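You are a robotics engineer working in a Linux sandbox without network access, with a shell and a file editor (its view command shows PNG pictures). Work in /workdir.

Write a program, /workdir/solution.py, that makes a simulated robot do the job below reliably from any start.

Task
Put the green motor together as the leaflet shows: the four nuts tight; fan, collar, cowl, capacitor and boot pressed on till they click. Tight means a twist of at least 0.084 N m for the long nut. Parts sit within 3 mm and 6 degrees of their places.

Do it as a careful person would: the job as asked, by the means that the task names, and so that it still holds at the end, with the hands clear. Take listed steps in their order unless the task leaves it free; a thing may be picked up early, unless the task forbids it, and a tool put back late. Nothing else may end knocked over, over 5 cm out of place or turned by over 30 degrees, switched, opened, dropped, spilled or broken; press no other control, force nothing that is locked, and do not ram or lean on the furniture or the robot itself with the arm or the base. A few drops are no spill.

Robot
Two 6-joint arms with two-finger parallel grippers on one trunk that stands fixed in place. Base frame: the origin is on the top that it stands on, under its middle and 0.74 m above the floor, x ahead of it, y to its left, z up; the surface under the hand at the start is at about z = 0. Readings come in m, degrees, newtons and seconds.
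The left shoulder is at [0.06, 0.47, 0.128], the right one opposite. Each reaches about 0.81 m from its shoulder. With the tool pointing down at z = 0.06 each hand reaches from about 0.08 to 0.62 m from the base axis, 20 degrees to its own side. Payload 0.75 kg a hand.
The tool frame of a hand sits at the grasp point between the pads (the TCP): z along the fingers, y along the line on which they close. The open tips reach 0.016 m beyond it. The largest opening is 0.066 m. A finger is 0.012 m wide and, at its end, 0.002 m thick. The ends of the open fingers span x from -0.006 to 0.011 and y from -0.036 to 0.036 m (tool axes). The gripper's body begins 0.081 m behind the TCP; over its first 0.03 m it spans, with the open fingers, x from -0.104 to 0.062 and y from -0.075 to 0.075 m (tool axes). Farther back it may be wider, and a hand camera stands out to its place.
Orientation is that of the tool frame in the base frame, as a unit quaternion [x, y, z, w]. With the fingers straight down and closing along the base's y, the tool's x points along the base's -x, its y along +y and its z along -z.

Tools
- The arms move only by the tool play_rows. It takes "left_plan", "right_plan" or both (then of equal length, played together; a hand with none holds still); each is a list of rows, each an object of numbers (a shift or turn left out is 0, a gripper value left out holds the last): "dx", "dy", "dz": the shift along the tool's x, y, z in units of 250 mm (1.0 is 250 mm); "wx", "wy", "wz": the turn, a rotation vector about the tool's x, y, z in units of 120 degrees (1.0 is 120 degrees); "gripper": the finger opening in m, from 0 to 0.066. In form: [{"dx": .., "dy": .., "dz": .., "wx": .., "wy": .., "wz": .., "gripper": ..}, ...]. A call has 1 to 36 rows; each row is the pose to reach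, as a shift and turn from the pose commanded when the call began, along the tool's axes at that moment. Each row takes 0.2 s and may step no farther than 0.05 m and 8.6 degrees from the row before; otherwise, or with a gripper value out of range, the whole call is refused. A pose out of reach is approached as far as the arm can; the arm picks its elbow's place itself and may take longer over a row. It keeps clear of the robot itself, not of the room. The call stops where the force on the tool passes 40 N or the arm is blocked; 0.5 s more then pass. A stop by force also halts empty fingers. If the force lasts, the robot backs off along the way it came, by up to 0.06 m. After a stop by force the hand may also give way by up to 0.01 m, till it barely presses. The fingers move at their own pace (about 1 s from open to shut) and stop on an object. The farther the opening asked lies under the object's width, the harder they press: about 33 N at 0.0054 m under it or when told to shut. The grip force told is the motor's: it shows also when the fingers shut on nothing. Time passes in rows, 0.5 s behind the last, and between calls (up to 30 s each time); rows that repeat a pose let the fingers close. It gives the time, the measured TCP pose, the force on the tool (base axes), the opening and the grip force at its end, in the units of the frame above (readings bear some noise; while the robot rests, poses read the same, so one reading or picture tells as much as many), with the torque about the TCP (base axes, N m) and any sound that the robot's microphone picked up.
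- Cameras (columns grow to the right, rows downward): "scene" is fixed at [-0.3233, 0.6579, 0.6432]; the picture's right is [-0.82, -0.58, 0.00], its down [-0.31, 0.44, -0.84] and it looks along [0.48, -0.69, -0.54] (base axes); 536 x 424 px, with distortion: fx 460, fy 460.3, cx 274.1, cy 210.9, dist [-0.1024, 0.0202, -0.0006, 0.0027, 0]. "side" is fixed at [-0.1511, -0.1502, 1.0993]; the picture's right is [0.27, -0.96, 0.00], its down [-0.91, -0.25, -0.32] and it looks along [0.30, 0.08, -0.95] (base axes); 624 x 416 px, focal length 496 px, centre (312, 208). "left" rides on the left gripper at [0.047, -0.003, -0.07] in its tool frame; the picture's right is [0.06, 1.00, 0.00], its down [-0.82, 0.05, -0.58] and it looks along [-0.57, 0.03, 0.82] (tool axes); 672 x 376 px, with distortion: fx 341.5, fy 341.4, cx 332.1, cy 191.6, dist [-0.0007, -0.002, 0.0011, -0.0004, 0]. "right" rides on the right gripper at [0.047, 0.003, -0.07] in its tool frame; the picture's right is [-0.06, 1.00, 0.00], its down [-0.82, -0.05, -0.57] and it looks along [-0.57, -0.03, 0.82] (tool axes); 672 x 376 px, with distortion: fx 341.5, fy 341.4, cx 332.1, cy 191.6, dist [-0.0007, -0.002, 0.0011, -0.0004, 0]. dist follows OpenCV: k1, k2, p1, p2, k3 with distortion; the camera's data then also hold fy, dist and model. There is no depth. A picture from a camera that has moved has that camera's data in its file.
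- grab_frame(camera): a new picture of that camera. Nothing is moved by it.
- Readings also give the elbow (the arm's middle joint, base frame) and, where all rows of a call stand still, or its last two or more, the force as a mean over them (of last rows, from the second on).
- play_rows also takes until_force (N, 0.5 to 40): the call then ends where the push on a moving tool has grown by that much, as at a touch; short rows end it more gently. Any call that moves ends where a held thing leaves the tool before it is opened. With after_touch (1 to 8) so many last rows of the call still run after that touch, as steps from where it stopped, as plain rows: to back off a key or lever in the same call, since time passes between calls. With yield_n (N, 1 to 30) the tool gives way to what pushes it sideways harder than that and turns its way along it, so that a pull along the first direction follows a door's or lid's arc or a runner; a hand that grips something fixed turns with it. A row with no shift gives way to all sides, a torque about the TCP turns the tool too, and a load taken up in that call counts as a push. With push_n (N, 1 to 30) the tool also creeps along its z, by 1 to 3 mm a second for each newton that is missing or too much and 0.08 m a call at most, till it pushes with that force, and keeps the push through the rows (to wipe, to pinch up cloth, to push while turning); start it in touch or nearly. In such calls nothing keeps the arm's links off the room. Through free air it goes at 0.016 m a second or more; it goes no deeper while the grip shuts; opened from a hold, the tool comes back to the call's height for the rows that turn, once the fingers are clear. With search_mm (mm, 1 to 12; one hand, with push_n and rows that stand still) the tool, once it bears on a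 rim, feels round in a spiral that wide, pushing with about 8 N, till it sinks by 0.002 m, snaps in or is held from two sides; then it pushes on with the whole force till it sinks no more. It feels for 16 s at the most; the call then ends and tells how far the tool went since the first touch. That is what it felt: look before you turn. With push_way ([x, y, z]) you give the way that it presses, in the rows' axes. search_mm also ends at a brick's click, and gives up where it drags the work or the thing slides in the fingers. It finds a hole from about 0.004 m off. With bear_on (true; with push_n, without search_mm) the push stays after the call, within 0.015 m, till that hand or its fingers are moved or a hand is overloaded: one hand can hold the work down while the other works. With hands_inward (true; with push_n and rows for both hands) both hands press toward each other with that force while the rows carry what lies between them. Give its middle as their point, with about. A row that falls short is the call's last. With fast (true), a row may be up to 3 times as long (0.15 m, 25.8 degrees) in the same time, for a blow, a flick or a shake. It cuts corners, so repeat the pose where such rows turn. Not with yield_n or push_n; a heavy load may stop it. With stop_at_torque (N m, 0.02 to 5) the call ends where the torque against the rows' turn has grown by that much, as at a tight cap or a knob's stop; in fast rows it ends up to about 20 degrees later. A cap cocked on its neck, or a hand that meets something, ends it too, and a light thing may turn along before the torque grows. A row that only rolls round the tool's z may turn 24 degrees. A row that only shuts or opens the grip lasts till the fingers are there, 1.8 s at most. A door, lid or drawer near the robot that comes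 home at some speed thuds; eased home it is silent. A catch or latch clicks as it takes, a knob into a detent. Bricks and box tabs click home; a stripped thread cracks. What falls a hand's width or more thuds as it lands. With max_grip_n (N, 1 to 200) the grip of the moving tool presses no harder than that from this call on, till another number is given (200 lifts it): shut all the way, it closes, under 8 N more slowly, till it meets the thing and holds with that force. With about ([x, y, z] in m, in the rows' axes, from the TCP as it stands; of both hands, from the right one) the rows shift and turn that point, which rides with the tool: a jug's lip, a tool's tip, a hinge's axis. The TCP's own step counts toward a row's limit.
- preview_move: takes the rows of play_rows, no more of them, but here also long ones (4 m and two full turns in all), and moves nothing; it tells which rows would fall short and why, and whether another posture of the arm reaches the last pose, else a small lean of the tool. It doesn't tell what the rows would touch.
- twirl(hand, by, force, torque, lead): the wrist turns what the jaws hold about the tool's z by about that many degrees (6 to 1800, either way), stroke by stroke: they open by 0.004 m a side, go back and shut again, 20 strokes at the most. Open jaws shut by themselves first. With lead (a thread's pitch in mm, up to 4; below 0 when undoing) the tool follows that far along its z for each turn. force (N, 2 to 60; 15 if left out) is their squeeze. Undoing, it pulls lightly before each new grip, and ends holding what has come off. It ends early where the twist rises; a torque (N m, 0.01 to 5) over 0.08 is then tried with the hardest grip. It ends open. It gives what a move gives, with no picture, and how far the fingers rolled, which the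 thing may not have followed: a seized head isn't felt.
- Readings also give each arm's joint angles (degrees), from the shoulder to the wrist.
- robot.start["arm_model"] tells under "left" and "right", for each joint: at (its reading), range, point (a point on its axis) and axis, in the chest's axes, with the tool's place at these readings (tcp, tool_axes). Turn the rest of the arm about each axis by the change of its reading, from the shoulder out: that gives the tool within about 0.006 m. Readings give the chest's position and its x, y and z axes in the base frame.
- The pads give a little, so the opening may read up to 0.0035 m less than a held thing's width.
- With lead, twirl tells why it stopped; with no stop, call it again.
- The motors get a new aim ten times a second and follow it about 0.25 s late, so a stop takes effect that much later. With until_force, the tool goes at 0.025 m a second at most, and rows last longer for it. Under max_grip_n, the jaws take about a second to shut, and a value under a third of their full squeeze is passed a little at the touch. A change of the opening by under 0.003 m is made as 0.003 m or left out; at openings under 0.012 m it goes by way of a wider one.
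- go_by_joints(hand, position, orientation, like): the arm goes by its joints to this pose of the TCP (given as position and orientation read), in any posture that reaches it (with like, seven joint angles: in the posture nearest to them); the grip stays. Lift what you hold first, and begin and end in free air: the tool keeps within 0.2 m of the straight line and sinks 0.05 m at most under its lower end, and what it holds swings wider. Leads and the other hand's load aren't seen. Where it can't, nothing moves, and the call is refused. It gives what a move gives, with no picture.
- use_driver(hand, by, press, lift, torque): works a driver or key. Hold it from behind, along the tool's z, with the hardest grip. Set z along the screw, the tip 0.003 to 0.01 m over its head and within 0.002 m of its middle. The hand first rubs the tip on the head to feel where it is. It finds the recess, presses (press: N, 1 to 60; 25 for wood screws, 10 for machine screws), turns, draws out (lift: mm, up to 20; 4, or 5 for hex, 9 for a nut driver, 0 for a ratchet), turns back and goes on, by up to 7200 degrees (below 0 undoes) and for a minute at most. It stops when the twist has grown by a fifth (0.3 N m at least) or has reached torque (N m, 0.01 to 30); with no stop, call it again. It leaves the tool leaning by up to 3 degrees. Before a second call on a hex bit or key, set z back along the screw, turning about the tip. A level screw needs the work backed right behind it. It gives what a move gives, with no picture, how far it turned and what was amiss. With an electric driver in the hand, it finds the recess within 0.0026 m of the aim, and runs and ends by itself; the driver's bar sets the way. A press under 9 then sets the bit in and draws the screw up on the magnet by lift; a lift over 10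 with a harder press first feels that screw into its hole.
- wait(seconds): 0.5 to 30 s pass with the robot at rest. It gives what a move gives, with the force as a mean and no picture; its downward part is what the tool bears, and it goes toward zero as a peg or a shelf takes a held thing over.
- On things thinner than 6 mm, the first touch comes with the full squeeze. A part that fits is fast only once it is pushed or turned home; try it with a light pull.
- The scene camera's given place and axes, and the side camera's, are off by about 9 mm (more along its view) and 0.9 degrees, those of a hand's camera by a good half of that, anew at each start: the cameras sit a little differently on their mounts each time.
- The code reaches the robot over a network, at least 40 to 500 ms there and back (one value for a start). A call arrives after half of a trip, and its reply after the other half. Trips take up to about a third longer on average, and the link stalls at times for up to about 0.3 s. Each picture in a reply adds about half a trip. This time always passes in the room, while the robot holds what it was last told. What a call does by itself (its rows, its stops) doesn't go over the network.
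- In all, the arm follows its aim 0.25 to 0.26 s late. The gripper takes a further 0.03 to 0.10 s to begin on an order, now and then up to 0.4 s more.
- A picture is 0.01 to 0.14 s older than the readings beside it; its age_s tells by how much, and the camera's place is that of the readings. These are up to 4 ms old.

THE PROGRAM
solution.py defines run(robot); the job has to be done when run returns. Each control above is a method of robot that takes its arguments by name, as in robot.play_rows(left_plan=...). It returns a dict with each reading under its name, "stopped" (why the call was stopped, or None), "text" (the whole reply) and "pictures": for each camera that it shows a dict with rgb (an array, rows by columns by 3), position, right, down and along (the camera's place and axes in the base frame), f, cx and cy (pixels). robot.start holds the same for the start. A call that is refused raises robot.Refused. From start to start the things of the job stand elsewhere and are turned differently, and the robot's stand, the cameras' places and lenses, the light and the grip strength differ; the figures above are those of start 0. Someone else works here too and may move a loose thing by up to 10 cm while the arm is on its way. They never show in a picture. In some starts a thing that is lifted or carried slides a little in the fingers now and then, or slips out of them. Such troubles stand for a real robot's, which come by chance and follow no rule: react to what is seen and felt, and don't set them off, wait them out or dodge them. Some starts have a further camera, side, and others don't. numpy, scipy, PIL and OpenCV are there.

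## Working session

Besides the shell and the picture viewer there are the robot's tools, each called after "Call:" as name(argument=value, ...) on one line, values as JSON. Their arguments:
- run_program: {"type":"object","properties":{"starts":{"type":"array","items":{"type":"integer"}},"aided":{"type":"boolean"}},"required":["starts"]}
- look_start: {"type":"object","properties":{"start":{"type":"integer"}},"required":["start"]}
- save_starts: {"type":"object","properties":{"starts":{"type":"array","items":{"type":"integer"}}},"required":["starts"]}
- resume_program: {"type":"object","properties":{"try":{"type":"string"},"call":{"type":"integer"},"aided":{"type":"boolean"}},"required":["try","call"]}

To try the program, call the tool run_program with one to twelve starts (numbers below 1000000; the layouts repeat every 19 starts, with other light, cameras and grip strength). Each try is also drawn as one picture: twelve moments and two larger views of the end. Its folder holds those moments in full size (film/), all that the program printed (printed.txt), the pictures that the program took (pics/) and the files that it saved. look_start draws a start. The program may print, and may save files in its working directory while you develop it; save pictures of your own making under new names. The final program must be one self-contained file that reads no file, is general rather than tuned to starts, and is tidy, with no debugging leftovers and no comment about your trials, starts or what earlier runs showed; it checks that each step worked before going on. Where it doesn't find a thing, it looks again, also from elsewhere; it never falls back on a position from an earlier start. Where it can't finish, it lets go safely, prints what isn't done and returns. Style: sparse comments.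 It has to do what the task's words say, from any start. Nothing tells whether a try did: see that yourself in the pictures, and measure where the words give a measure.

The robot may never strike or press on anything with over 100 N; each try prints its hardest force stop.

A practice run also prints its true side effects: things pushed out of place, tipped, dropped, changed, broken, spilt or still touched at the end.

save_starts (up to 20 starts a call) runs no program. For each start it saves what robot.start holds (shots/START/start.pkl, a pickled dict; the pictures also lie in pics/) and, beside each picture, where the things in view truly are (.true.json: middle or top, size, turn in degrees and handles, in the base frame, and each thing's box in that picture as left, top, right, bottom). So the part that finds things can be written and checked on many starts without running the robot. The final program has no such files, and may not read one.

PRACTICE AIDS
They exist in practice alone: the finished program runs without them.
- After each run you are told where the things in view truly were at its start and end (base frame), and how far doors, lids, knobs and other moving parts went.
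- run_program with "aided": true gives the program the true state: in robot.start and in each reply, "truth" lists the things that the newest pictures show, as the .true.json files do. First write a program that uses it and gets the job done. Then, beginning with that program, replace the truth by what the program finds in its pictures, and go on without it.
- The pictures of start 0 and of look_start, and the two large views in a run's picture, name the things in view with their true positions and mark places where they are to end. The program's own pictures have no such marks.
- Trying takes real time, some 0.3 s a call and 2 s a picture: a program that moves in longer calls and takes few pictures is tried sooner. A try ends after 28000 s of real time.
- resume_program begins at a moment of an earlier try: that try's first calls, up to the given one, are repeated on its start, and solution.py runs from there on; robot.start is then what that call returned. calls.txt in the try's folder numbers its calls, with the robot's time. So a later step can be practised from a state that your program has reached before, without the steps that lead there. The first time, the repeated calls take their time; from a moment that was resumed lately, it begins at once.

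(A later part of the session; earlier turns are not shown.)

```bash
cd /workdir; cat dev/pas.py; cat src/a_base.py src/c_parts.py
```

```text
"""pas.py RUN STATE LAST [regex]: studies the recorded pictures after a saved state with the present code."""
import sys,glob,pickle,re,time
sys.path.insert(0,'/workdir/dev')
from replay import program
def records(run):
    n=0
    for f in sorted(glob.glob('/workdir/runs/%s/rec*.pkl'%run)):
        fh=open(f,'rb')
        if f.endswith('000.pkl'): pickle.load(fh)
        while True:
            try: r=pickle.load(fh)
            except EOFError: break
            n+=1; yield (n,*r)
def passive(run,state,last,prepare=None,each=None):
    g=program({},'/tmp/pas_'+run); D=g['DEV']; D['robot']=None; D['t0']=time.time()
    b=g['Loader'](open('/workdir/runs/%s/state_%s.pkl'%(run,state),'rb')).load(); first=int(state.split('_')[-1])
    if prepare: prepare(g,b)
    for n,name,kw,d in records(run):
        if n<=first or not isinstance(d,dict) or name=='preview_move': continue
        if n>last: break
        D['calls']=n
        if name=='grab_frame':
            arm=b.left if kw['camera']=='left' else b.right; D['truth']=d.get('truth')
            v=g['View'](d['pictures'][arm.side]); v.arm,v.q=arm,arm.q; arm.aim(v); t=time.time()
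            b.study(v); g['note']('cpu',time.time()-t)
            if each: each(g,b,v)
        else:
            for arm in b.arms:
                if arm.side+'_plan' in kw or kw.get('hand')==arm.side: arm.read(d)
    return g,b
if __name__=='__main__':
    run,state,last=sys.argv[1],sys.argv[2],int(sys.argv[3])
    def each(g,b,v):
        for t in b.world.things:
            if t.fallen and t.state=='loose': g['note']('now',t.kind.name,type(t.kind).__name__,'MISSED' if t.missed else 'glimpse' if t.glimpse is not None else 'SURE',t.middle,g['lean_of'](t.pose),v.fits[t].merit if t in v.fits else '')
    passive(run,state,last,each=each)
    for l in open('/tmp/pas_%s/log.txt'%run):
        if re.search(sys.argv[4] if len(sys.argv)>4 else 'found|wide|dismiss|now|cpu',l): print(re.sub(r'\s+',' ',re.sub(r' \d+s\]','',l))[:130])
"""Puts the green motor together with two arms and their hand cameras.

Lengths are in mm and angles in degrees; poses are 4 x 4 matrices in the base frame.
"""
import copy
import heapq
import itertools
import re
from contextlib import contextmanager, suppress
from functools import lru_cache

import cv2
import numpy as np
from scipy.spatial import ConvexHull, cKDTree
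from scipy.spatial.transform import Rotation

cv2.setNumThreads(1)
norm = np.linalg.norm
UP = np.array([0.0, 0.0, 1.0])
SIDES = ("left", "right")


class Trouble(Exception):
    """A step that could not be done."""


# ---------------------------------------------------------------- geometry

def unit(v):
    v = np.asarray(v, float)
    return v / np.maximum(norm(v, axis=-1, keepdims=True), 1e-12)


def turn(vector):
    return cv2.Rodrigues(np.radians(np.asarray(vector, float)))[0]


def turn_of(matrix):
    return np.degrees(Rotation.from_matrix(matrix).as_rotvec())


def rx(angle):
    c, s = np.cos(np.radians(angle)), np.sin(np.radians(angle))
    return np.array([[1, 0, 0], [0, c, -s], [0, s, c]])


def ry(angle):
    c, s = np.cos(np.radians(angle)), np.sin(np.radians(angle))
    return np.array([[c, 0, s], [0, 1, 0], [-s, 0, c]])


def rz(angle):
    c, s = np.cos(np.radians(angle)), np.sin(np.radians(angle))
    return np.array([[c, -s, 0], [s, c, 0], [0, 0, 1]])


def pose(place=(0, 0, 0), axes=None):
    matrix = np.eye(4)
    matrix[:3, 3] = place
    if axes is not None:
        matrix[:3, :3] = axes
    return matrix


def inverse(matrix):
    return pose(-matrix[:3, :3].T @ matrix[:3, 3], matrix[:3, :3].T)


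def carry(matrix, points):
    return np.asarray(points, float) @ matrix[:3, :3].T + matrix[:3, 3]


def shifted(matrix, by):
    return pose(matrix[:3, 3] + by, matrix[:3, :3])


def nudged(matrix, step):
    """The pose after a shift and a turn, both in its own axes."""
    return matrix @ pose(step[:3], turn(step[3:]))


def step_between(start, end):
    relative = inverse(start) @ end
    return np.r_[relative[:3, 3], turn_of(relative[:3, :3])]


def cross_matrix(v):
    return np.array([[0, -v[2], v[1]], [v[2], 0, -v[0]], [-v[1], v[0], 0]])


def transfer(matrix):
    """Maps a small step in a frame's axes to the same motion in its parent's axes."""
    axes = matrix[:3, :3]
    out = np.zeros((6, 6))
    out[:3, :3] = out[3:, 3:] = axes
    out[:3, 3:] = np.radians(cross_matrix(matrix[:3, 3]) @ axes)
    return out


def heading(v):
    return np.degrees(np.arctan2(v[1], v[0]))


def wrap(angle, period=360.0):
    return (angle + period / 2) % period - period / 2


def lean_of(matrix):
    return np.degrees(np.arccos(np.clip(matrix[2, 2], -1, 1)))


def around(radius, angles, z=0.0):
    a = np.radians(np.asarray(angles, float))
    return np.stack([radius * np.cos(a), radius * np.sin(a), z + 0 * a], -1)


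# ---------------------------------------------------------------- kinematics

UPPER_ARM = np.array([59.55, 0.0, 300.0])
FOREARM = 300.0
HAND = 199.7
LIMITS = np.array([[-175, 175], [-104, 70], [2, 178], [-175, 175], [-105, 126], [-175, 175.0]])
TOOL_AXES = np.array([[0.0, 0, 1], [0, 1, 0], [-1, 0, 0]])
DOWN = np.diag([-1.0, 1.0, -1.0])


class Chain:
    """The joints of one arm."""

    def __init__(self, shoulder, mirrored):
        self.base = pose(shoulder)
        self.sign = -1.0 if mirrored else 1.0

    @property
    def shoulder(self):
        return self.base[:3, 3]

    def frames(self, q):
        m = self.sign
        waist = self.base[:3, :3] @ rz(m * q[0])
        elbow = self.shoulder + waist @ ry(q[1]) @ UPPER_ARM
        forearm = waist @ ry(q[1] + q[2] - 90)
        wrist = elbow + FOREARM * forearm[:, 0]
        hand = forearm @ rx(m * q[3]) @ ry(q[4])
        tool = pose(wrist + HAND * hand[:, 0], hand @ rx(m * q[5]) @ TOOL_AXES)
        points = np.array([self.shoulder, self.shoulder, elbow, wrist, wrist, wrist])
        axes = np.array([m * waist[:, 2], waist[:, 1], waist[:, 1], m * forearm[:, 0], hand[:, 1], m * hand[:, 0]])
        return tool, points, axes

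    def tool(self, q):
        return self.frames(q)[0]

    def jacobian(self, q):
        """Shift and turn of the tool, in base axes, for one degree of each joint."""
        tool, points, axes = self.frames(q)
        return np.hstack([np.radians(np.cross(axes, tool[:3, 3] - points)), axes]).T

    def moments(self, q, load=0.0):
        """What gravity asks of each joint, in N m, with that many kg in the hand."""
        tool, points, axes = self.frames(q)
        out = np.zeros(6)
        for mass, place, count in ((0.9, points[2], 2), (1.1, points[3], 3), (0.5 + load, tool[:3, 3], 6)):
            lever = place - points[:count]
            out[:count] += 9.81e-3 * mass * (lever[:, 0] * axes[:count, 1] - lever[:, 1] * axes[:count, 0])
        return out

    def joints(self, tool):
        """Elbow-up joint angles for a pose; beyond its reach the arm is just stretched."""
        tool = inverse(self.base) @ tool
        wrist = tool[:3, 3] - HAND * tool[:3, 2]
        upper = norm(UPPER_ARM)
        span = np.clip(norm(wrist), 20.0, upper + FOREARM - 1e-6)
        rise = np.degrees(np.arctan2(wrist[2], norm(wrist[:2])))
        a = np.degrees(np.arccos((upper ** 2 + span ** 2 - FOREARM ** 2) / (2 * upper * span)))
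        b = np.degrees(np.arccos((FOREARM ** 2 + span ** 2 - upper ** 2) / (2 * FOREARM * span)))
        waist = heading(wrist)
        lift = 90 - rise - a - heading(UPPER_ARM[[2, 0]])
        rest = (rz(waist) @ ry(b - rise)).T @ tool[:3, :3] @ TOOL_AXES.T
        bend = np.degrees(np.arccos(np.clip(rest[0, 0], -1, 1)))
        twist = heading([-rest[2, 0], rest[1, 0]])
        roll = heading([rest[0, 2], rest[0, 1]])
        m = self.sign
        return np.array([m * waist, lift, b - rise - lift + 90, m * twist, bend, m * roll])


# ---------------------------------------------------------------- the hand and the parts

SHARP = 1
PAD = 3.5
TIP = 16.0
STUD_RADIUS = 56.0
STUD_ANGLES = (45, 135, 225, 315)
STUD_TOP = 125.5
PLATE, PLATE_TOP = 67.5, 6.2
RIM_TOP = 105.5
CUP_RADIUS = 73.0
CUP_TOP = 73.3
CUP_FLOOR = 54.0
ROTOR_HOME, ROTOR_IN_BLOCK, CORE = 14.0, 8.0, 58.0
SHAFT_TOP = 179.0


@lru_cache
def fingers(width):
    """What the two fingers fill at this opening, in the tool's frame."""
    blade = [(-1.6, 0, 16), (8.8, 0, 16), (-1.6, 2, 16), (8.8, 2, 16), (17, 4, -30), (17, 23.5, -30),
             (-20.2, 5.1, -35), (-20.2, 24, -35)]
    root = [(x, y, z) for x in (-22, 18) for y, z in ((5, -30), (24, -30), (42, -66), (42, -81), (5, -81))]
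    return [Block([(x, way * (y + width / 2), z) for x, y, z in part]) for part in (blade, root) for way in (-1, 1)]


def finger_edges(width):
    """Thin slices whose outlines are those of the fingers' ends."""
    face = [(8.8, 0, 16), (-1.6, 0, 16), (15.2, 18.4, -20), (-20.2, 5.1, -35)]
    return [Wire(np.array(face) * [1, way, 1] + [0, way * width / 2, 0], ((0, 1), (0, 2), (1, 3))) for way in (-1, 1)]


def cuboid(xs, ys, zs):
    return Block(list(itertools.product(xs, ys, zs)))


BODY = [cuboid((-34, 34), (-76, 76), (-130, -81)), cuboid((0, 70), (-26, 26), (-111, -62)),
        cuboid((-110, 0), (-36, 36), (-180, -84)), cuboid((-45, 62), (-55, 55), (-235, -110))]
MAST = [Lathe((0, 0), (50, 0), (50, 46), (43, 48), (43, 72), (35, 75), (35, 120), (0, 120)),
        Block([p + c for p in around(28, range(0, 360, 45)) for c in ([0, 0, 100], [-160, 0, 565])])]
PEDESTALS = [solid for y in (-470, 470) for solid in (
    Lathe((0, 0), (105, 0), (105, 8), (70, 10), (0, 10), at=(60, y)),
    Lathe((0, 10), (70, 10), (70, 85), (58, 88), (58, 165), (0, 165), at=(60, y)),
    cuboid((-140, 0), (y - 52, y + 52), (0, 70)))]


class Kind:
    """A sort of thing, with its origin under its middle.

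    paint lists coloured bands as (colour, inner radius, outer radius, height); width is what the
    fingers close on, tips the height at which their ends do it, and period the turn after which
    it looks the same (0 if it is round).
    """

    def __init__(self, name, solids, paint, width=0.0, tips=0.0, period=0, mass=0.0, gap=6.0, pad=PAD, squeeze=200):
        self.name, self.solids, self.paint, self.width, self.tips = name, solids, paint, width, tips
        self.period, self.mass, self.pad, self.squeeze = period, mass, pad, squeeze
        self.spots = [(colour, np.vstack([around(r, range(0, 360, 24), z) for r in np.linspace(inner, outer, 3)]))
                      for colour, inner, outer, z in paint]
        self.cloud = cloud(solids, gap)
        self.height = self.cloud[:, 2].max()
        self.radius = norm(self.cloud[:, :2], axis=1).max()
        self.middle = (self.cloud.min(0) + self.cloud.max(0)) / 2
        self.size = norm(self.cloud - self.middle, axis=1).max()
        self.base, self.turned, self.on_side, self.hold, self.wall = self, pose(), False, 0.0, 0.0
        self.lying = self.inverted = self.twin = None


class Stance(Kind):
    """A part that is not upright. turned is its own frame in this one; twin is what it may be mistaken for."""

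    def __init__(self, base, turned, paint, width, tips, period):
        super().__init__(base.name, [Turned(solid, turned) for solid in base.solids], [paint], width or base.width, tips,
                         period, base.mass, squeeze=base.squeeze)
        self.base, self.turned = base, turned


class Lying(Stance):
    """A part on its side, with its top toward x. centre and hold are heights on the upright part."""

    def __init__(self, base, colour, level, centre, hold=None, width=None, period=180):
        paint = (colour, 0, centre, 1.5 * level) if level > 40 else (colour, 0, 0.5 * min(level, centre), 2 * level)
        super().__init__(base, pose((-centre, 0, level), ry(90)), paint, width, level - 1 - level / 8, period)
        if level > 40:
            self.spots = [(colour, self.cloud[::15])]
        base.lying, self.on_side, self.hold = self, True, (hold or centre) - centre
        self.twin = self if period == 360 else None


class Inverted(Stance):
    """A part on its head. One that is too wide for the fingers is taken by its wall."""

    def __init__(self, base, paint, tips, wall=0.0):
        super().__init__(base, pose(base.height * UP, ry(180)), paint, 3.0 * bool(wall), tips, 0)
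        base.inverted, base.twin, self.twin, self.wall = self, self, base, wall


def lug(angle, start, half, low, high):
    corners = np.array([(x, y, 0) for x in (start, STUD_RADIUS - 2) for y in (-half, half)])
    return prism(corners @ rz(angle).T, low, high + 0.3, seen=False)


def housing_solids():
    solids = [Lathe((23.1, 30), (45.3, 30), (45.3, RIM_TOP, SHARP), (40.1, RIM_TOP, SHARP), (40.1, 94.8),
                    (23.1, 94.8, SHARP)),
              Lathe((0, 6), (36, 6), (36, 28), (50, 28), (50, 99), (46, 99), (46, 92), (22, 92), (22, 34), (0, 34),
                    seen=False),
              Lathe((28, 94), (38, 94), (38, 104), (28, 104), seen=False),
              box(PLATE, PLATE, 0, PLATE_TOP),
              prism([(x, y) for x in (-65.5, -54.5) for y in (-49, 49)], 6, 7.1, seen=False)]
    for angle in STUD_ANGLES:
        at = around(STUD_RADIUS, angle)
        solids.append(Lathe((0, RIM_TOP), (3, RIM_TOP), (3, STUD_TOP - 0.6), (2.4, STUD_TOP), (0, STUD_TOP), at=at))
        solids.append(Lathe((0, 28), (7, 28), (7, 38), (3, 38), (3, 97), (7, 97), (7, RIM_TOP), (0, RIM_TOP),
                            at=at, seen=False))
        solids.append(lug(angle, 43, 6.5, 97, RIM_TOP))
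        solids.append(Lathe((0, 6), (6.8, 6), (5.8, 11.8), (0, 11.8), at=around(82.7, angle), seen=False))
    return solids


def shield_solids():
    solids = [Lathe((13, 0), (44.9, 0), (44.9, 8.4, SHARP), (40.8, 8.4), (40.8, 12.8, SHARP), (39.8, 13.8),
                    (37, 13.8, SHARP), (37, 9), (18.8, 9), (18.8, 23.2, SHARP), (18, 24), (5.9, 24, SHARP),
                    (5.9, 18.2), (13, 18.2))]
    for angle in STUD_ANGLES:
        solids.append(Lathe((3.55, 0), (7.85, 0), (7.85, 8.3, SHARP), (7.35, 8.8), (3.55, 8.8, SHARP),
                            at=around(STUD_RADIUS, angle)))
        solids.append(lug(angle, 42, 6.5, 0, 8.4))
    return solids


HOUSING = Kind("housing", housing_solids(), [("copper", 29, 36, 104), ("green", 41.5, 44, RIM_TOP)], period=90)
CUP = Kind("cup", [Lathe((0, 48.3), (18.8, 48.3), (18.8, CUP_TOP, SHARP), (15.7, CUP_TOP, SHARP), (15.7, CUP_FLOOR),
                         (0, CUP_FLOOR))], [])
BLOCK = Kind("block", [box(36, 36, 0, 29.5)], [("wood", 16, 33, 29.5)], period=90)
LEAFLET = Kind("leaflet", [Block([(x, y, z) for y in (-210, 210) for x, z in ((0, 0), (135, 265), (138, 263), (3, 0))]),
                           prism([(3, -210), (3, 210), (193, -210), (193, 210)], 0, 2)], [], gap=14)
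ROTOR = Kind("rotor", [Lathe((0, 0), (5, 0), (5, 21), (13, 21), (13, 29), (7, 29), (7, 31), (19.7, 31),
                             (22.5, 36.5, SHARP), (22.5, 78.5, SHARP), (19.7, 84.3, SHARP), (7, 84.3),
                             (7, 91.5, SHARP), (5, 91.5), (5, 164), (4, 165), (0, 165))],
             [("grey", 9, 18, 84.3)], 10, 115, mass=0.8)
STAND = Kind("stand", BLOCK.solids + [Turned(ROTOR.solids[0], pose(ROTOR_IN_BLOCK * UP))], BLOCK.paint, period=90)
SLINGER = Kind("slinger", [Lathe((6.2, 0), (15, 0), (15, 5.35), (12.4, 8), (6.5, 8), (5.2, 6.8, SHARP), (5.2, 0.8))],
               [("white", 8.3, 12, 8)], 30, 2)
BEARING = Kind("bearing", [Lathe((5.9, 0), (13, 0), (13, 7.15, SHARP), (12.15, 8), (10.95, 7.5, SHARP),
                                 (7.4, 7.5, SHARP), (6.4, 8), (5.35, 6.95, SHARP), (5.35, 0.15))],
               [("pink", 8.3, 9.8, 7.6), ("grey", 11.8, 12.2, 8)], 26, 2)
SHIELD = Kind("end shield", shield_solids(), [("green", 8, 17, 24), ("green", 21, 35, 9)], 37.5, 15, period=90, mass=0.1)
NUT = Kind("nut", [prism(around(7.68, range(30, 390, 60)), 0, 14.2),
                   Lathe((3, 0), (3.5, 0), (3.5, 14.19), (3, 14.3, SHARP))], [("steel", 4.2, 5.6, 14)], 13, 6.5, period=60, pad=0.5)
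SEAL = Kind("dust seal", [Lathe((5.4, 0), (9.15, 0), (10, 0.85), (10, 7.15), (9.15, 8, SHARP), (5.85, 8),
                                (5.45, 6.7, SHARP))], [("black", 6.5, 8.8, 8)], 20, 2.4, squeeze=4)
SPACER = Kind("spacer", [Lathe((5.6, 0), (7.95, 0), (7.95, 7.8, SHARP), (7.75, 8), (6.05, 8, SHARP), (5.6, 7.3))],
              [("brass", 6.1, 7.4, 8)], 16, 2)
FAN = Kind("fan", [Lathe((5.2, 0), (37, 0), (37, 2.4), (11, 2.4), (11, 22, SHARP), (5.2, 22, SHARP))],
           [("yellow", 13, 34, 2.4)], 22, 13)
COLLAR = Kind("collar", [Lathe((5.3, 0), (8.5, 0), (8.5, 8.5), (8, 9), (6.15, 9, SHARP), (5.3, 8.3))],
              [("red", 6.2, 7.8, 9)], 17, 2.5)
COWL = Kind("cowl", [Lathe((42.5, 0), (44, 0), (44, 50), (43, 50.8), (41.7, 50.8, SHARP), (41.7, 49.2),
                           (22, 49.2), (22, 67.3), (21, 68.5), (0, 68.5), (0, 48), (42.5, 48))],
            [("black", 23, 41, 49.5)], 44, 54, mass=0.08)
CAPACITOR = Kind("capacitor", [Lathe((0, 0), (3.2, 0, SHARP), (8.2, 0, SHARP), (10.6, 0, SHARP), (13.3, 0), (15, 1.7, SHARP),
                                     (15, 54.3, SHARP), (13.3, 56), (0, 56))],
                 [("white", 0, 12, 56)], 30, 42, mass=0.05)
BOOT = Kind("boot", [Lathe((16.4, 0), (17.7, 0), (18, 0.3), (18, 13.3, SHARP), (16, 15), (0, 15), (0, 11.2),
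                           (15.4, 11.2, SHARP), (15.4, 1, SHARP))],
            [("blue", 0, 15, 15)], 36, 5, squeeze=8)
LYING = (Lying(NUT, "steel", 6.65, 7.1, width=15), Lying(SLINGER, "white", 15, 3, period=360),
         Lying(BEARING, "steel", 13, 4), Lying(SEAL, "black", 10, 4), Lying(SPACER, "brass", 8, 4),
         Lying(COLLAR, "red", 8.5, 4.5, period=360), Lying(CAPACITOR, "white", 15, 28, 38, period=360),
         Lying(BOOT, "blue", 18, 7.5, period=360), Lying(COWL, "black", 44, 25, 57, period=360),
         Lying(ROTOR, "grey", 22.5, CORE, 122, period=360))
INVERTED = (Inverted(SLINGER, ("white", 8.3, 12, 8), 2), Inverted(CAPACITOR, ("white", 4.5, 7, 56), 42),
            Inverted(BOOT, ("blue", 0, 15, 15), 5), Inverted(COWL, ("black", 23, 41, 68.5), 58, 43))

# The radius and the height of the tops on which a fallen part may stay.
DECKS = {HOUSING: (50, 103), SHIELD: (50, 11), FAN: (37, 10), COWL: (44, 49.5), BLOCK: (40, 29.5)}

# The collar looks the same either way up, but clicks only one way.
FLIPPED_COLLAR = Inverted(COLLAR, COLLAR.paint[0], COLLAR.tips)
COLLAR.inverted = COLLAR.twin = COLLAR.lying.twin = FLIPPED_COLLAR.twin = None
```

```bash
cd /workdir; cat src/e_world.py
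```

```text
# ---------------------------------------------------------------- what is where

def variances(*deviations):
    return np.diag(np.square(np.hstack(deviations).astype(float)))


class Filter:
    """A Kalman filter over the errors of both arms and of the things' poses."""

    def __init__(self):
        self.spread = np.zeros((0, 0))
        self.members = []

    def enter(self, member, spread):
        size = len(self.spread)
        member.span = slice(size, size + len(spread))
        self.spread = np.pad(self.spread, (0, len(spread)))
        self.members.append(member)
        self.reset(member, spread)

    def reset(self, member, spread, parent=None):
        """Starts a member anew, by itself or as riding on a parent."""
        self.spread[member.span] = self.spread[:, member.span] = 0
        if parent:
            link = transfer(inverse(member.pose) @ parent.pose)
            self.spread[member.span] = link @ self.spread[parent.span]
            self.spread[:, member.span] = self.spread[:, parent.span] @ link.T
        self.spread[member.span, member.span] += spread

    def fade(self, span, keep, deviations):
        self.spread[span] *= keep
        self.spread[:, span] *= keep
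        self.spread[span, span] += (1 - keep ** 2) * variances(deviations)

    def rows(self, *blocks):
        out = np.zeros((6, len(self.spread)))
        for member, block in blocks:
            out[:, member.span] = block
        return out

    def weigh(self, rows, expected, fit, blur):
        """The correction that a fit asks for, the doubt that it removes, and how surprising it is."""
        offset = step_between(expected, fit.place)
        soften = np.linalg.inv(np.eye(6) + fit.information @ blur)
        information = soften @ fit.information
        vector = soften @ (fit.information @ offset + fit.pull)
        across = self.spread @ rows.T
        inner = np.linalg.inv(np.eye(6) + information @ rows @ across)
        weights = inner @ vector
        return across @ weights, across @ inner @ information @ across.T, weights @ rows @ across @ weights

    def correct(self, correction, certainty):
        self.spread -= (certainty + certainty.T) / 2
        for member in self.members:
            member.correct(correction[member.span])


class Thing:
    """A thing on the bench.

    glimpse is the eye that found it, till a second picture bears that out; last is where it was last known to be.
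    Once it has fallen, sure sums up how much speaks for its being this way round.
    """

    def __init__(self, kind, place, state="loose"):
        self.kind, self.pose, self.state = kind, place, state
        self.missed = state == "lost"
        self.glimpse = self.last = None
        self.fallen, self.sure = False, 0.0

    def correct(self, step):
        self.pose = nudged(self.pose, step)

    @property
    def middle(self):
        return carry(self.pose, self.kind.middle)


class Linkage:
    """An arm as it truly stands: its base and joints are offset, and the joints bend under weight and wander."""
    WANDER = (0.035, 0.045, 0.045, 0.06, 0.06, 0.06)

    def __init__(self, side, start, estimate):
        self.side, self.filter = side, estimate
        way = 1 if side == "left" else -1
        self.chain = Chain(1000 * np.array(start["chest position"]) + (60, 470 * way, 0), side == "left")
        self.nominal = copy.copy(self.chain)
        self.load = 0.0
        self.errors = np.zeros(18)
        self.q = None
        self.read(start)
        self.mount = pose()
        estimate.enter(self, variances((1.5, 1.5, 1.5, 3, 3, 2), (0.01, 0.04, 0.06, 0.25, 0.2, 0.1), self.WANDER,
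                                       (5, 5, 5, 0.4, 0.4, 0.4), (5, 2, 0.8, 0.15, 0.4, 0.01)))

    def read(self, reply):
        side = self.side
        q = np.delete(np.array(reply[side + "_joint angles"], float), 2)
        place = 1000 * np.array(reply[side + "_position"])
        slopes = self.nominal.jacobian(q)[:3]
        q += slopes.T @ np.linalg.solve(slopes @ slopes.T + 4 * np.eye(3), place - self.nominal.tool(q)[:3, 3])
        self.stand(q)
        self.width = 1000 * reply[side + "_grip_width"]
        self.force = np.array(reply[side + "_contact_force"], float)

    def stand(self, q):
        if self.q is not None:
            keep = np.exp(-norm(q - self.q) / 40)
            self.errors[12:] *= keep
            self.filter.fade(slice(self.span.start + 12, self.span.start + 18), keep, self.WANDER)
        self.q = q

    def correct(self, step):
        self.errors += step[:18]
        self.mount = nudged(self.mount, step[18:24])
        self.chain.base = nudged(self.chain.base, step[24:])

    def deviation(self, q):
        return self.errors[:6] + self.errors[6:12] * self.chain.moments(q, self.load) + self.errors[12:]

    @property
    def joints(self):
        return self.q + self.deviation(self.q)

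    @property
    def tool(self):
        return self.chain.tool(self.joints)

    @property
    def camera(self):
        return self.tool @ self.mount

    def slopes(self):
        """How the camera's pose, in its own axes, depends on the errors."""
        own = np.kron(np.eye(2), self.tool[:3, :3].T) @ self.chain.jacobian(self.joints)
        joints = transfer(inverse(self.mount)) @ own
        base = transfer(inverse(self.camera) @ self.chain.base)
        return np.hstack([joints, joints * self.chain.moments(self.q, self.load), joints, np.eye(6), base])


STANDING = variances(8, 8, 0.1, 0.1, 0.1, 15)


def upright(place, level=0.0):
    return pose((*place[:2, 3], level), rz(heading(place[:, 0])))


def leaning(kind):
    """How doubtful the pose of a thing is that does not rest flat on the bench."""
    return variances(3, 3, 4, 0.1 if kind.on_side else 10, 10, 8)


class World:
    """The things on the bench, kept up to date from pictures."""

    def __init__(self):
        self.filter = Filter()
        self.things, self.decoys = [], []

    def add(self, kind, place, state="loose", spread=STANDING):
        thing = Thing(kind, place, state)
        self.filter.enter(thing, spread)
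        self.things.append(thing)
        return thing

    def put(self, thing, kind, place, spread=STANDING, glimpse=None):
        thing.kind, thing.pose, thing.state, thing.missed, thing.glimpse = kind, place, "loose", False, glimpse
        thing.last = thing.middle if glimpse is None else thing.last
        thing.fallen, thing.sure = thing.fallen or kind is not kind.base, 0.0
        self.filter.reset(thing, spread)

    def miss(self, thing):
        """Notes that a thing is not where it was booked; if it was only glimpsed there, that was a mistake."""
        thing.missed = True
        if thing.glimpse is not None:
            note("dismissed", thing.kind.name, thing.middle)  # dev
            thing.state = "lost"
            self.decoys.append((thing.kind, thing.middle))

    def of(self, kind, *states):
        return [t for t in self.things if t.kind.base is kind.base and (t.state in states or not states)]

    def present(self):
        return [t for t in self.things if t.state in ("loose", "placed", "fixed")]

    def certain(self, view):
        return [t for t in self.present() if not t.missed and t not in view.doubts]

    def ground(self, points, perched=False):
        """The height at which a small thing rests there: on the bench, the housing's plate or, if perched, a wide top."""
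        level = PLATE_TOP * sum((np.abs(carry(inverse(t.pose), points)[..., :2]) < PLATE).all(-1) for t in self.of(HOUSING))
        for thing in self.present() * perched:
            radius, top = DECKS.get(thing.kind, (0, 0))
            level = np.maximum(level, (norm((points - thing.pose[:3, 3])[..., :2], axis=-1) < radius) * (thing.pose[2, 3] + top))
        return level

    def gap(self, points, thing=None):
        """How near these points come to anything else that is known."""
        known = [carry(t.pose, t.kind.cloud) for t in self.present() if t is not thing and not t.missed]
        return cKDTree(np.vstack(known)).query(points)[0].min()

    def shapes(self, view, things):
        back = inverse(view.camera)
        return [(t.kind.solids, back @ t.pose) for t in things] + [(MAST + PEDESTALS, back)]

    def in_front(self, view, kind, place, thing=None):
        """The shapes that may hide a part of a thing at this place in the camera's frame."""
        middle, near = carry(place, kind.middle), []
        for other in self.present() if thing in self.things else self.certain(view):
            there = carry(inverse(view.camera), other.middle)
            cone = np.arcsin(min(1, other.kind.size / norm(there))) + np.arcsin(min(1, kind.size / norm(middle)))
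            if other is not thing and np.arccos(min(1, unit(there) @ unit(middle))) < cone:
                near.append(other)
        return view.screens + self.shapes(view, near)

    def expect(self, view, thing):
        place = inverse(view.camera) @ thing.pose
        rows = self.filter.rows((view.arm, -transfer(inverse(place)) @ view.arm.slopes()))
        if thing in self.things:
            rows[:, thing.span] = np.eye(6)
        return place, rows, rows @ self.filter.spread @ rows.T

    def accept(self, view, thing, fit, limit=30.0):
        place, rows, _ = self.expect(view, thing)
        sight = np.r_[inverse(place)[:3, 3] - thing.kind.middle, 0, 0, 0]
        blur = variances([0.12] * 3, [0.15] * 3) + np.outer(sight, sight) * (0.12 / thing.kind.radius + 0.002) ** 2
        correction, certainty, fit.surprise = self.filter.weigh(rows, place, fit, blur)
        if fit.surprise > limit:
            return False
        self.filter.correct(correction, certainty)
        view.camera = view.arm.camera
        return True

    def match(self, view, thing, extra=0.0):
        """Fits a thing near where it is expected."""
        place, _, spread = self.expect(view, thing)
        spread = 2 * spread + variances([0.3] * 3, [0.3] * 3) + extra
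        return locate(view, thing.kind, place, spread, self.in_front(view, thing.kind, place, thing))

    def askew(self, view, thing, level_fit):
        """Fits a fallen thing as leaning on something near it; gives the level fit unless that suits clearly better."""
        kind, place, fits = thing.kind, thing.pose, []
        pivot = pose(kind.middle)
        for lean in [(0, 0, 0), *around(24, range(90, 450, 180 if kind.on_side else 60))]:
            if self.gap(carry(place, kind.cloud), thing) < 8:
                thing.pose = shifted(place @ pivot @ pose(axes=turn(lean)) @ inverse(pivot), norm(lean) * kind.radius / 80 * UP)
                fits.append(self.match(view, thing, leaning(kind)))
        thing.pose = place
        for fit in sorted(fits, key=lambda fit: -fit.merit):
            body = carry(view.camera @ fit.place, kind.cloud)
            fit.askew = body[:, 2].min() > -4 and self.gap(body, thing) < 6 and fit.support > 0.7 and fit.paint > 0.5
            if fit.askew and (fit.merit > level_fit.merit + 0.08 or place[2, 3] > 2 * PLATE_TOP):
                return fit
        return level_fit

    def either_way(self, view, thing):
        """Books a fallen part the other way round once the pictures suit that better."""
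        kind, ways = thing.kind, []
        about = pose((2 * kind.middle[0], 0, 0), rz(180)) if kind.on_side else pose()
        for thing.kind, thing.pose in ((kind, thing.pose), (kind.twin, thing.pose @ about)):
            ways.append((thing.kind, thing.pose, self.match(view, thing, variances(1.5, 1.5, 0.1, 0.1, 0.1, 2))))
        counts, scores = np.array([(fit.count, fit.score) for *_, fit in ways]).T
        if counts.min() > 30 and scores.max() > 0.6:
            thing.sure += counts * (scores - 0.5) @ (1, -1) / counts.max()
        note("either way", kind.name, type(kind).__name__, counts, scores, thing.sure)  # dev
        turned = bool(thing.sure < -0.03)
        thing.kind, thing.pose, _ = ways[turned]
        if turned:
            thing.sure = -thing.sure
            self.filter.reset(thing, STANDING)

    def calibrate_mount(self, view):
        """Finds the camera's place on the hand from the outlines of the empty fingers."""
        arm = view.arm
        solids, expected = finger_edges(arm.width), inverse(arm.mount)
        rows = self.filter.rows((arm, np.pad(-transfer(arm.mount), ((0, 0), (18, 6)))))
        spread = 2 * rows @ self.filter.spread @ rows.T + variances([0.3] * 3, [0.1] * 3)
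        fit = Fit(view, solids, expected, spread, start=search(view, solids, expected, spread, count=1500)[1])
        if fit.score < 0.75:
            return False
        self.filter.correct(*self.filter.weigh(rows, expected, fit, variances([0.4] * 3, [0.2] * 3))[:2])
        return True

    def candidates(self, view, kind, perched):
        """Places where the picture has this kind's colour and nothing known stands or, if perched, on top of that."""
        colour, inner, outer, level = kind.paint[0]
        pitch = float(np.clip(outer / 8, 1.0, 4.0))
        xs, ys = np.arange(-150, 480, pitch), np.arange(-560, 560, pitch)
        pixels, floor = np.empty((len(ys), len(xs), 2), np.float32), np.empty((len(ys), len(xs)))
        for rows in np.array_split(np.arange(len(ys)), 16):
            points = np.stack(np.meshgrid(xs, ys[rows], level), -1)[:, :, 0]
            floor[rows] = self.ground(points, perched) * (kind.size < 35)
            seen = carry(inverse(view.camera), points + floor[rows, :, None] * UP)
            pixels[rows] = np.where(seen[..., 2:] > 20, view.project(seen), -9)
        taken = self.shapes(view, [t for t in self.certain(view) if t.kind.height > 20 or t.kind.radius > kind.radius - 3])
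        raised = [([solid for solid in solids if solid.hull[:, 2].max() > 7], place) for solids, place in taken]
        free = ~view.cover(view.screens + raised * (not perched), 1)
        suits, shown = (cv2.remap(np.float32(layer), pixels, None, cv2.INTER_LINEAR)
                        for layer in (view.colour(colour) * free, free))
        reach = kind.radius + 7
        radii = norm(np.dstack(np.mgrid[-reach:reach + pitch:pitch, -reach:reach + pitch:pitch]), axis=-1)
        band, beyond = (radii > inner - 0.5) & (radii < outer + 0.5), (radii > reach - 4) & (radii < reach)
        rest = (radii < inner - 2) | beyond if 2 < inner < 9 else beyond
        mean = lambda layer, kernel: cv2.filter2D(layer, -1, np.float32(kernel / kernel.sum()))
        response = (mean(suits, band) - mean(suits, rest)) / np.maximum(mean(shown, band), 0.6)
        response *= (floor > PLATE_TOP) == perched
        peaks = (response > 0.3) & (response == cv2.dilate(response, np.ones((int(kind.radius / pitch) * 2 + 1,) * 2)))
        spots = [np.array([xs[j], ys[i], floor[i, j]]) for i, j in np.argwhere(peaks)[np.argsort(-response[peaks])[:6]]]
        return list(filter(on_bench, spots))

    def examine(self, view, kind, spot, fallen):
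        """The best fit of a thing of this kind that rests near a spot."""
        extra = variances([2 + min(kind.radius, 80) / 10] * 2, 0.1, 0.1, 0.1, 6)
        yaws = np.arange(0, kind.period or 1, 15)
        fit = max((self.match(view, Thing(kind, pose(spot, rz(yaw))), extra) for yaw in yaws), key=lambda fit: fit.score)
        if fallen and fit.paint > 0.4 and fit.share > 0.5:
            return self.askew(view, Thing(kind, upright(view.camera @ fit.place, spot[2])), fit)
        return fit

    def discover(self, view, kind, fallen=False):
        """Fits of things of this kind that are not known to stand there."""
        spots = [spot for perched in {False, fallen} for spot in self.candidates(view, kind, perched)]
        fits = [(self.examine(view, kind, spot, fallen), spot[2] > PLATE_TOP) for spot in spots]
        return [fit for fit, high in fits if fit.support > 0.6 and fit.paint > 0.5 and fit.share > 0.55 and fit.askew >= high]

    def scan(self, view):
        """Fits of a fallen rotor with their stances. It has no colour of its own, so the edges of its flanks are sought."""
        heights, radii = np.array([(h, r * w) for r, hs in ((5, (98, 113, 128, 143, 158)), (22.5, (40, 52, 64, 75)))
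                                   for h in hs for w in (-1, 1)]).T[..., None]
        gaps = np.where(view.cover(view.screens + self.shapes(view, [t for t in self.certain(view) if t.kind is LEAFLET]), 3), 9, view.gaps)
        back, random = inverse(view.camera), np.random.default_rng(0)

        def placed(states):
            """The core's middle and the axis, from its pixel, its bearing and its lean."""
            lean = np.radians(states[:, 3].clip(0, 90))
            axis = around(np.sin(lean), states[:, 2], np.cos(lean))
            level = np.maximum(CORE * np.cos(lean) + 5 * np.sin(lean), 21 * np.cos(lean) + 22.5 * np.sin(lean))
            return view.on_level(states[:, :2], level[:, None]), axis

        def rate(states, width):
            core, axis = placed(states)
            flank = unit(np.cross(axis, core - view.camera[:3, 3]))
            pixels = view.project(carry(back, core[:, None] + (heights - CORE) * axis[:, None] + radii * flank[:, None]))
            bins = direction_bins(pixels[:, 1] - pixels[:, 0])[:, None]
            x, y = np.rint(pixels).astype(int).clip(0, view.size - 1).T
            merit = (np.exp(-0.5 * (gaps[bins, y.T, x.T] / width) ** 2) * view.inside(pixels)).mean(1)
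            return merit * on_bench(core) * ramp(norm(pixels[:, 8] - pixels[:, 0], axis=1), 10, 30)

        states = random.uniform((0, 0, 0, -25), (*view.size, 360, 140), (300000, 4))
        for width, keep in ((4, 3000), (3, 1500), (2, 600), (1.3, 300)):
            merits = np.concatenate([rate(batch, width) for batch in np.array_split(states, 30)])
            best = states[np.argsort(-merits)[:keep]]
            states = np.vstack([best, np.repeat(best, 15, 0) + width * random.normal(size=(15 * keep, 4))])
        found, (cores, axes) = [], placed(best)
        while len(cores) and len(found) < 8:
            kind = ROTOR if axes[0, 2] > 0.7 else ROTOR.lying
            own = pose(cores[0], rz(heading(axes[0])) @ ry(np.degrees(np.arccos(axes[0, 2])))) @ pose(-CORE * UP)
            found.append((self.match(view, Thing(kind, own @ inverse(kind.turned)), leaning(kind) / 4), kind))
            found[-1][0].askew = True
            others = norm(cores + 50 * axes - cores[0] - 50 * axes[0], axis=1) + norm(cores - cores[0], axis=1) > 25
            cores, axes = cores[others], axes[others]
        return [(fit, kind) for fit, kind in found if fit.support > 0.7 and fit.share > 0.6]


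def locate(view, kind, place, spread, others):
    """Fits a kind of thing near a pose in the camera's frame, searching first if that is doubtful."""
    middle = carry(place, kind.middle)
    across = np.eye(3) - np.outer(unit(middle), unit(middle))
    motion = across @ place[:3, :3] @ transfer(pose(-kind.middle))[:3]
    doubt = np.sqrt(np.trace(motion @ spread @ motion.T)) * view.focal[0] / norm(middle)

    def paint(place):
        bands = [(colour, spots[~screened(others + [(kind.solids, place)], carry(place, spots + 0.5 * UP))
                                & view.inside(view.project(carry(place, spots)))]) for colour, spots in kind.spots]
        return [band for band in bands if len(band[1]) > 3]

    start = search(view, kind.solids, place, spread, others, paint(place))[1] if doubt > 2 else place
    fit = Fit(view, kind.solids, place, spread, 3.0, others, start)
    fit.paint = min((view.colour(colour)[tuple(np.rint(view.project(carry(fit.place, spots))).astype(int).T[::-1])].mean()
                     for colour, spots in paint(fit.place)), default=0.0)
    fit.support = fit.score + 0.12 * ramp(fit.count, 90, 200)
    fit.merit, fit.askew = fit.support + fit.paint / 4, False
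    return fit
```

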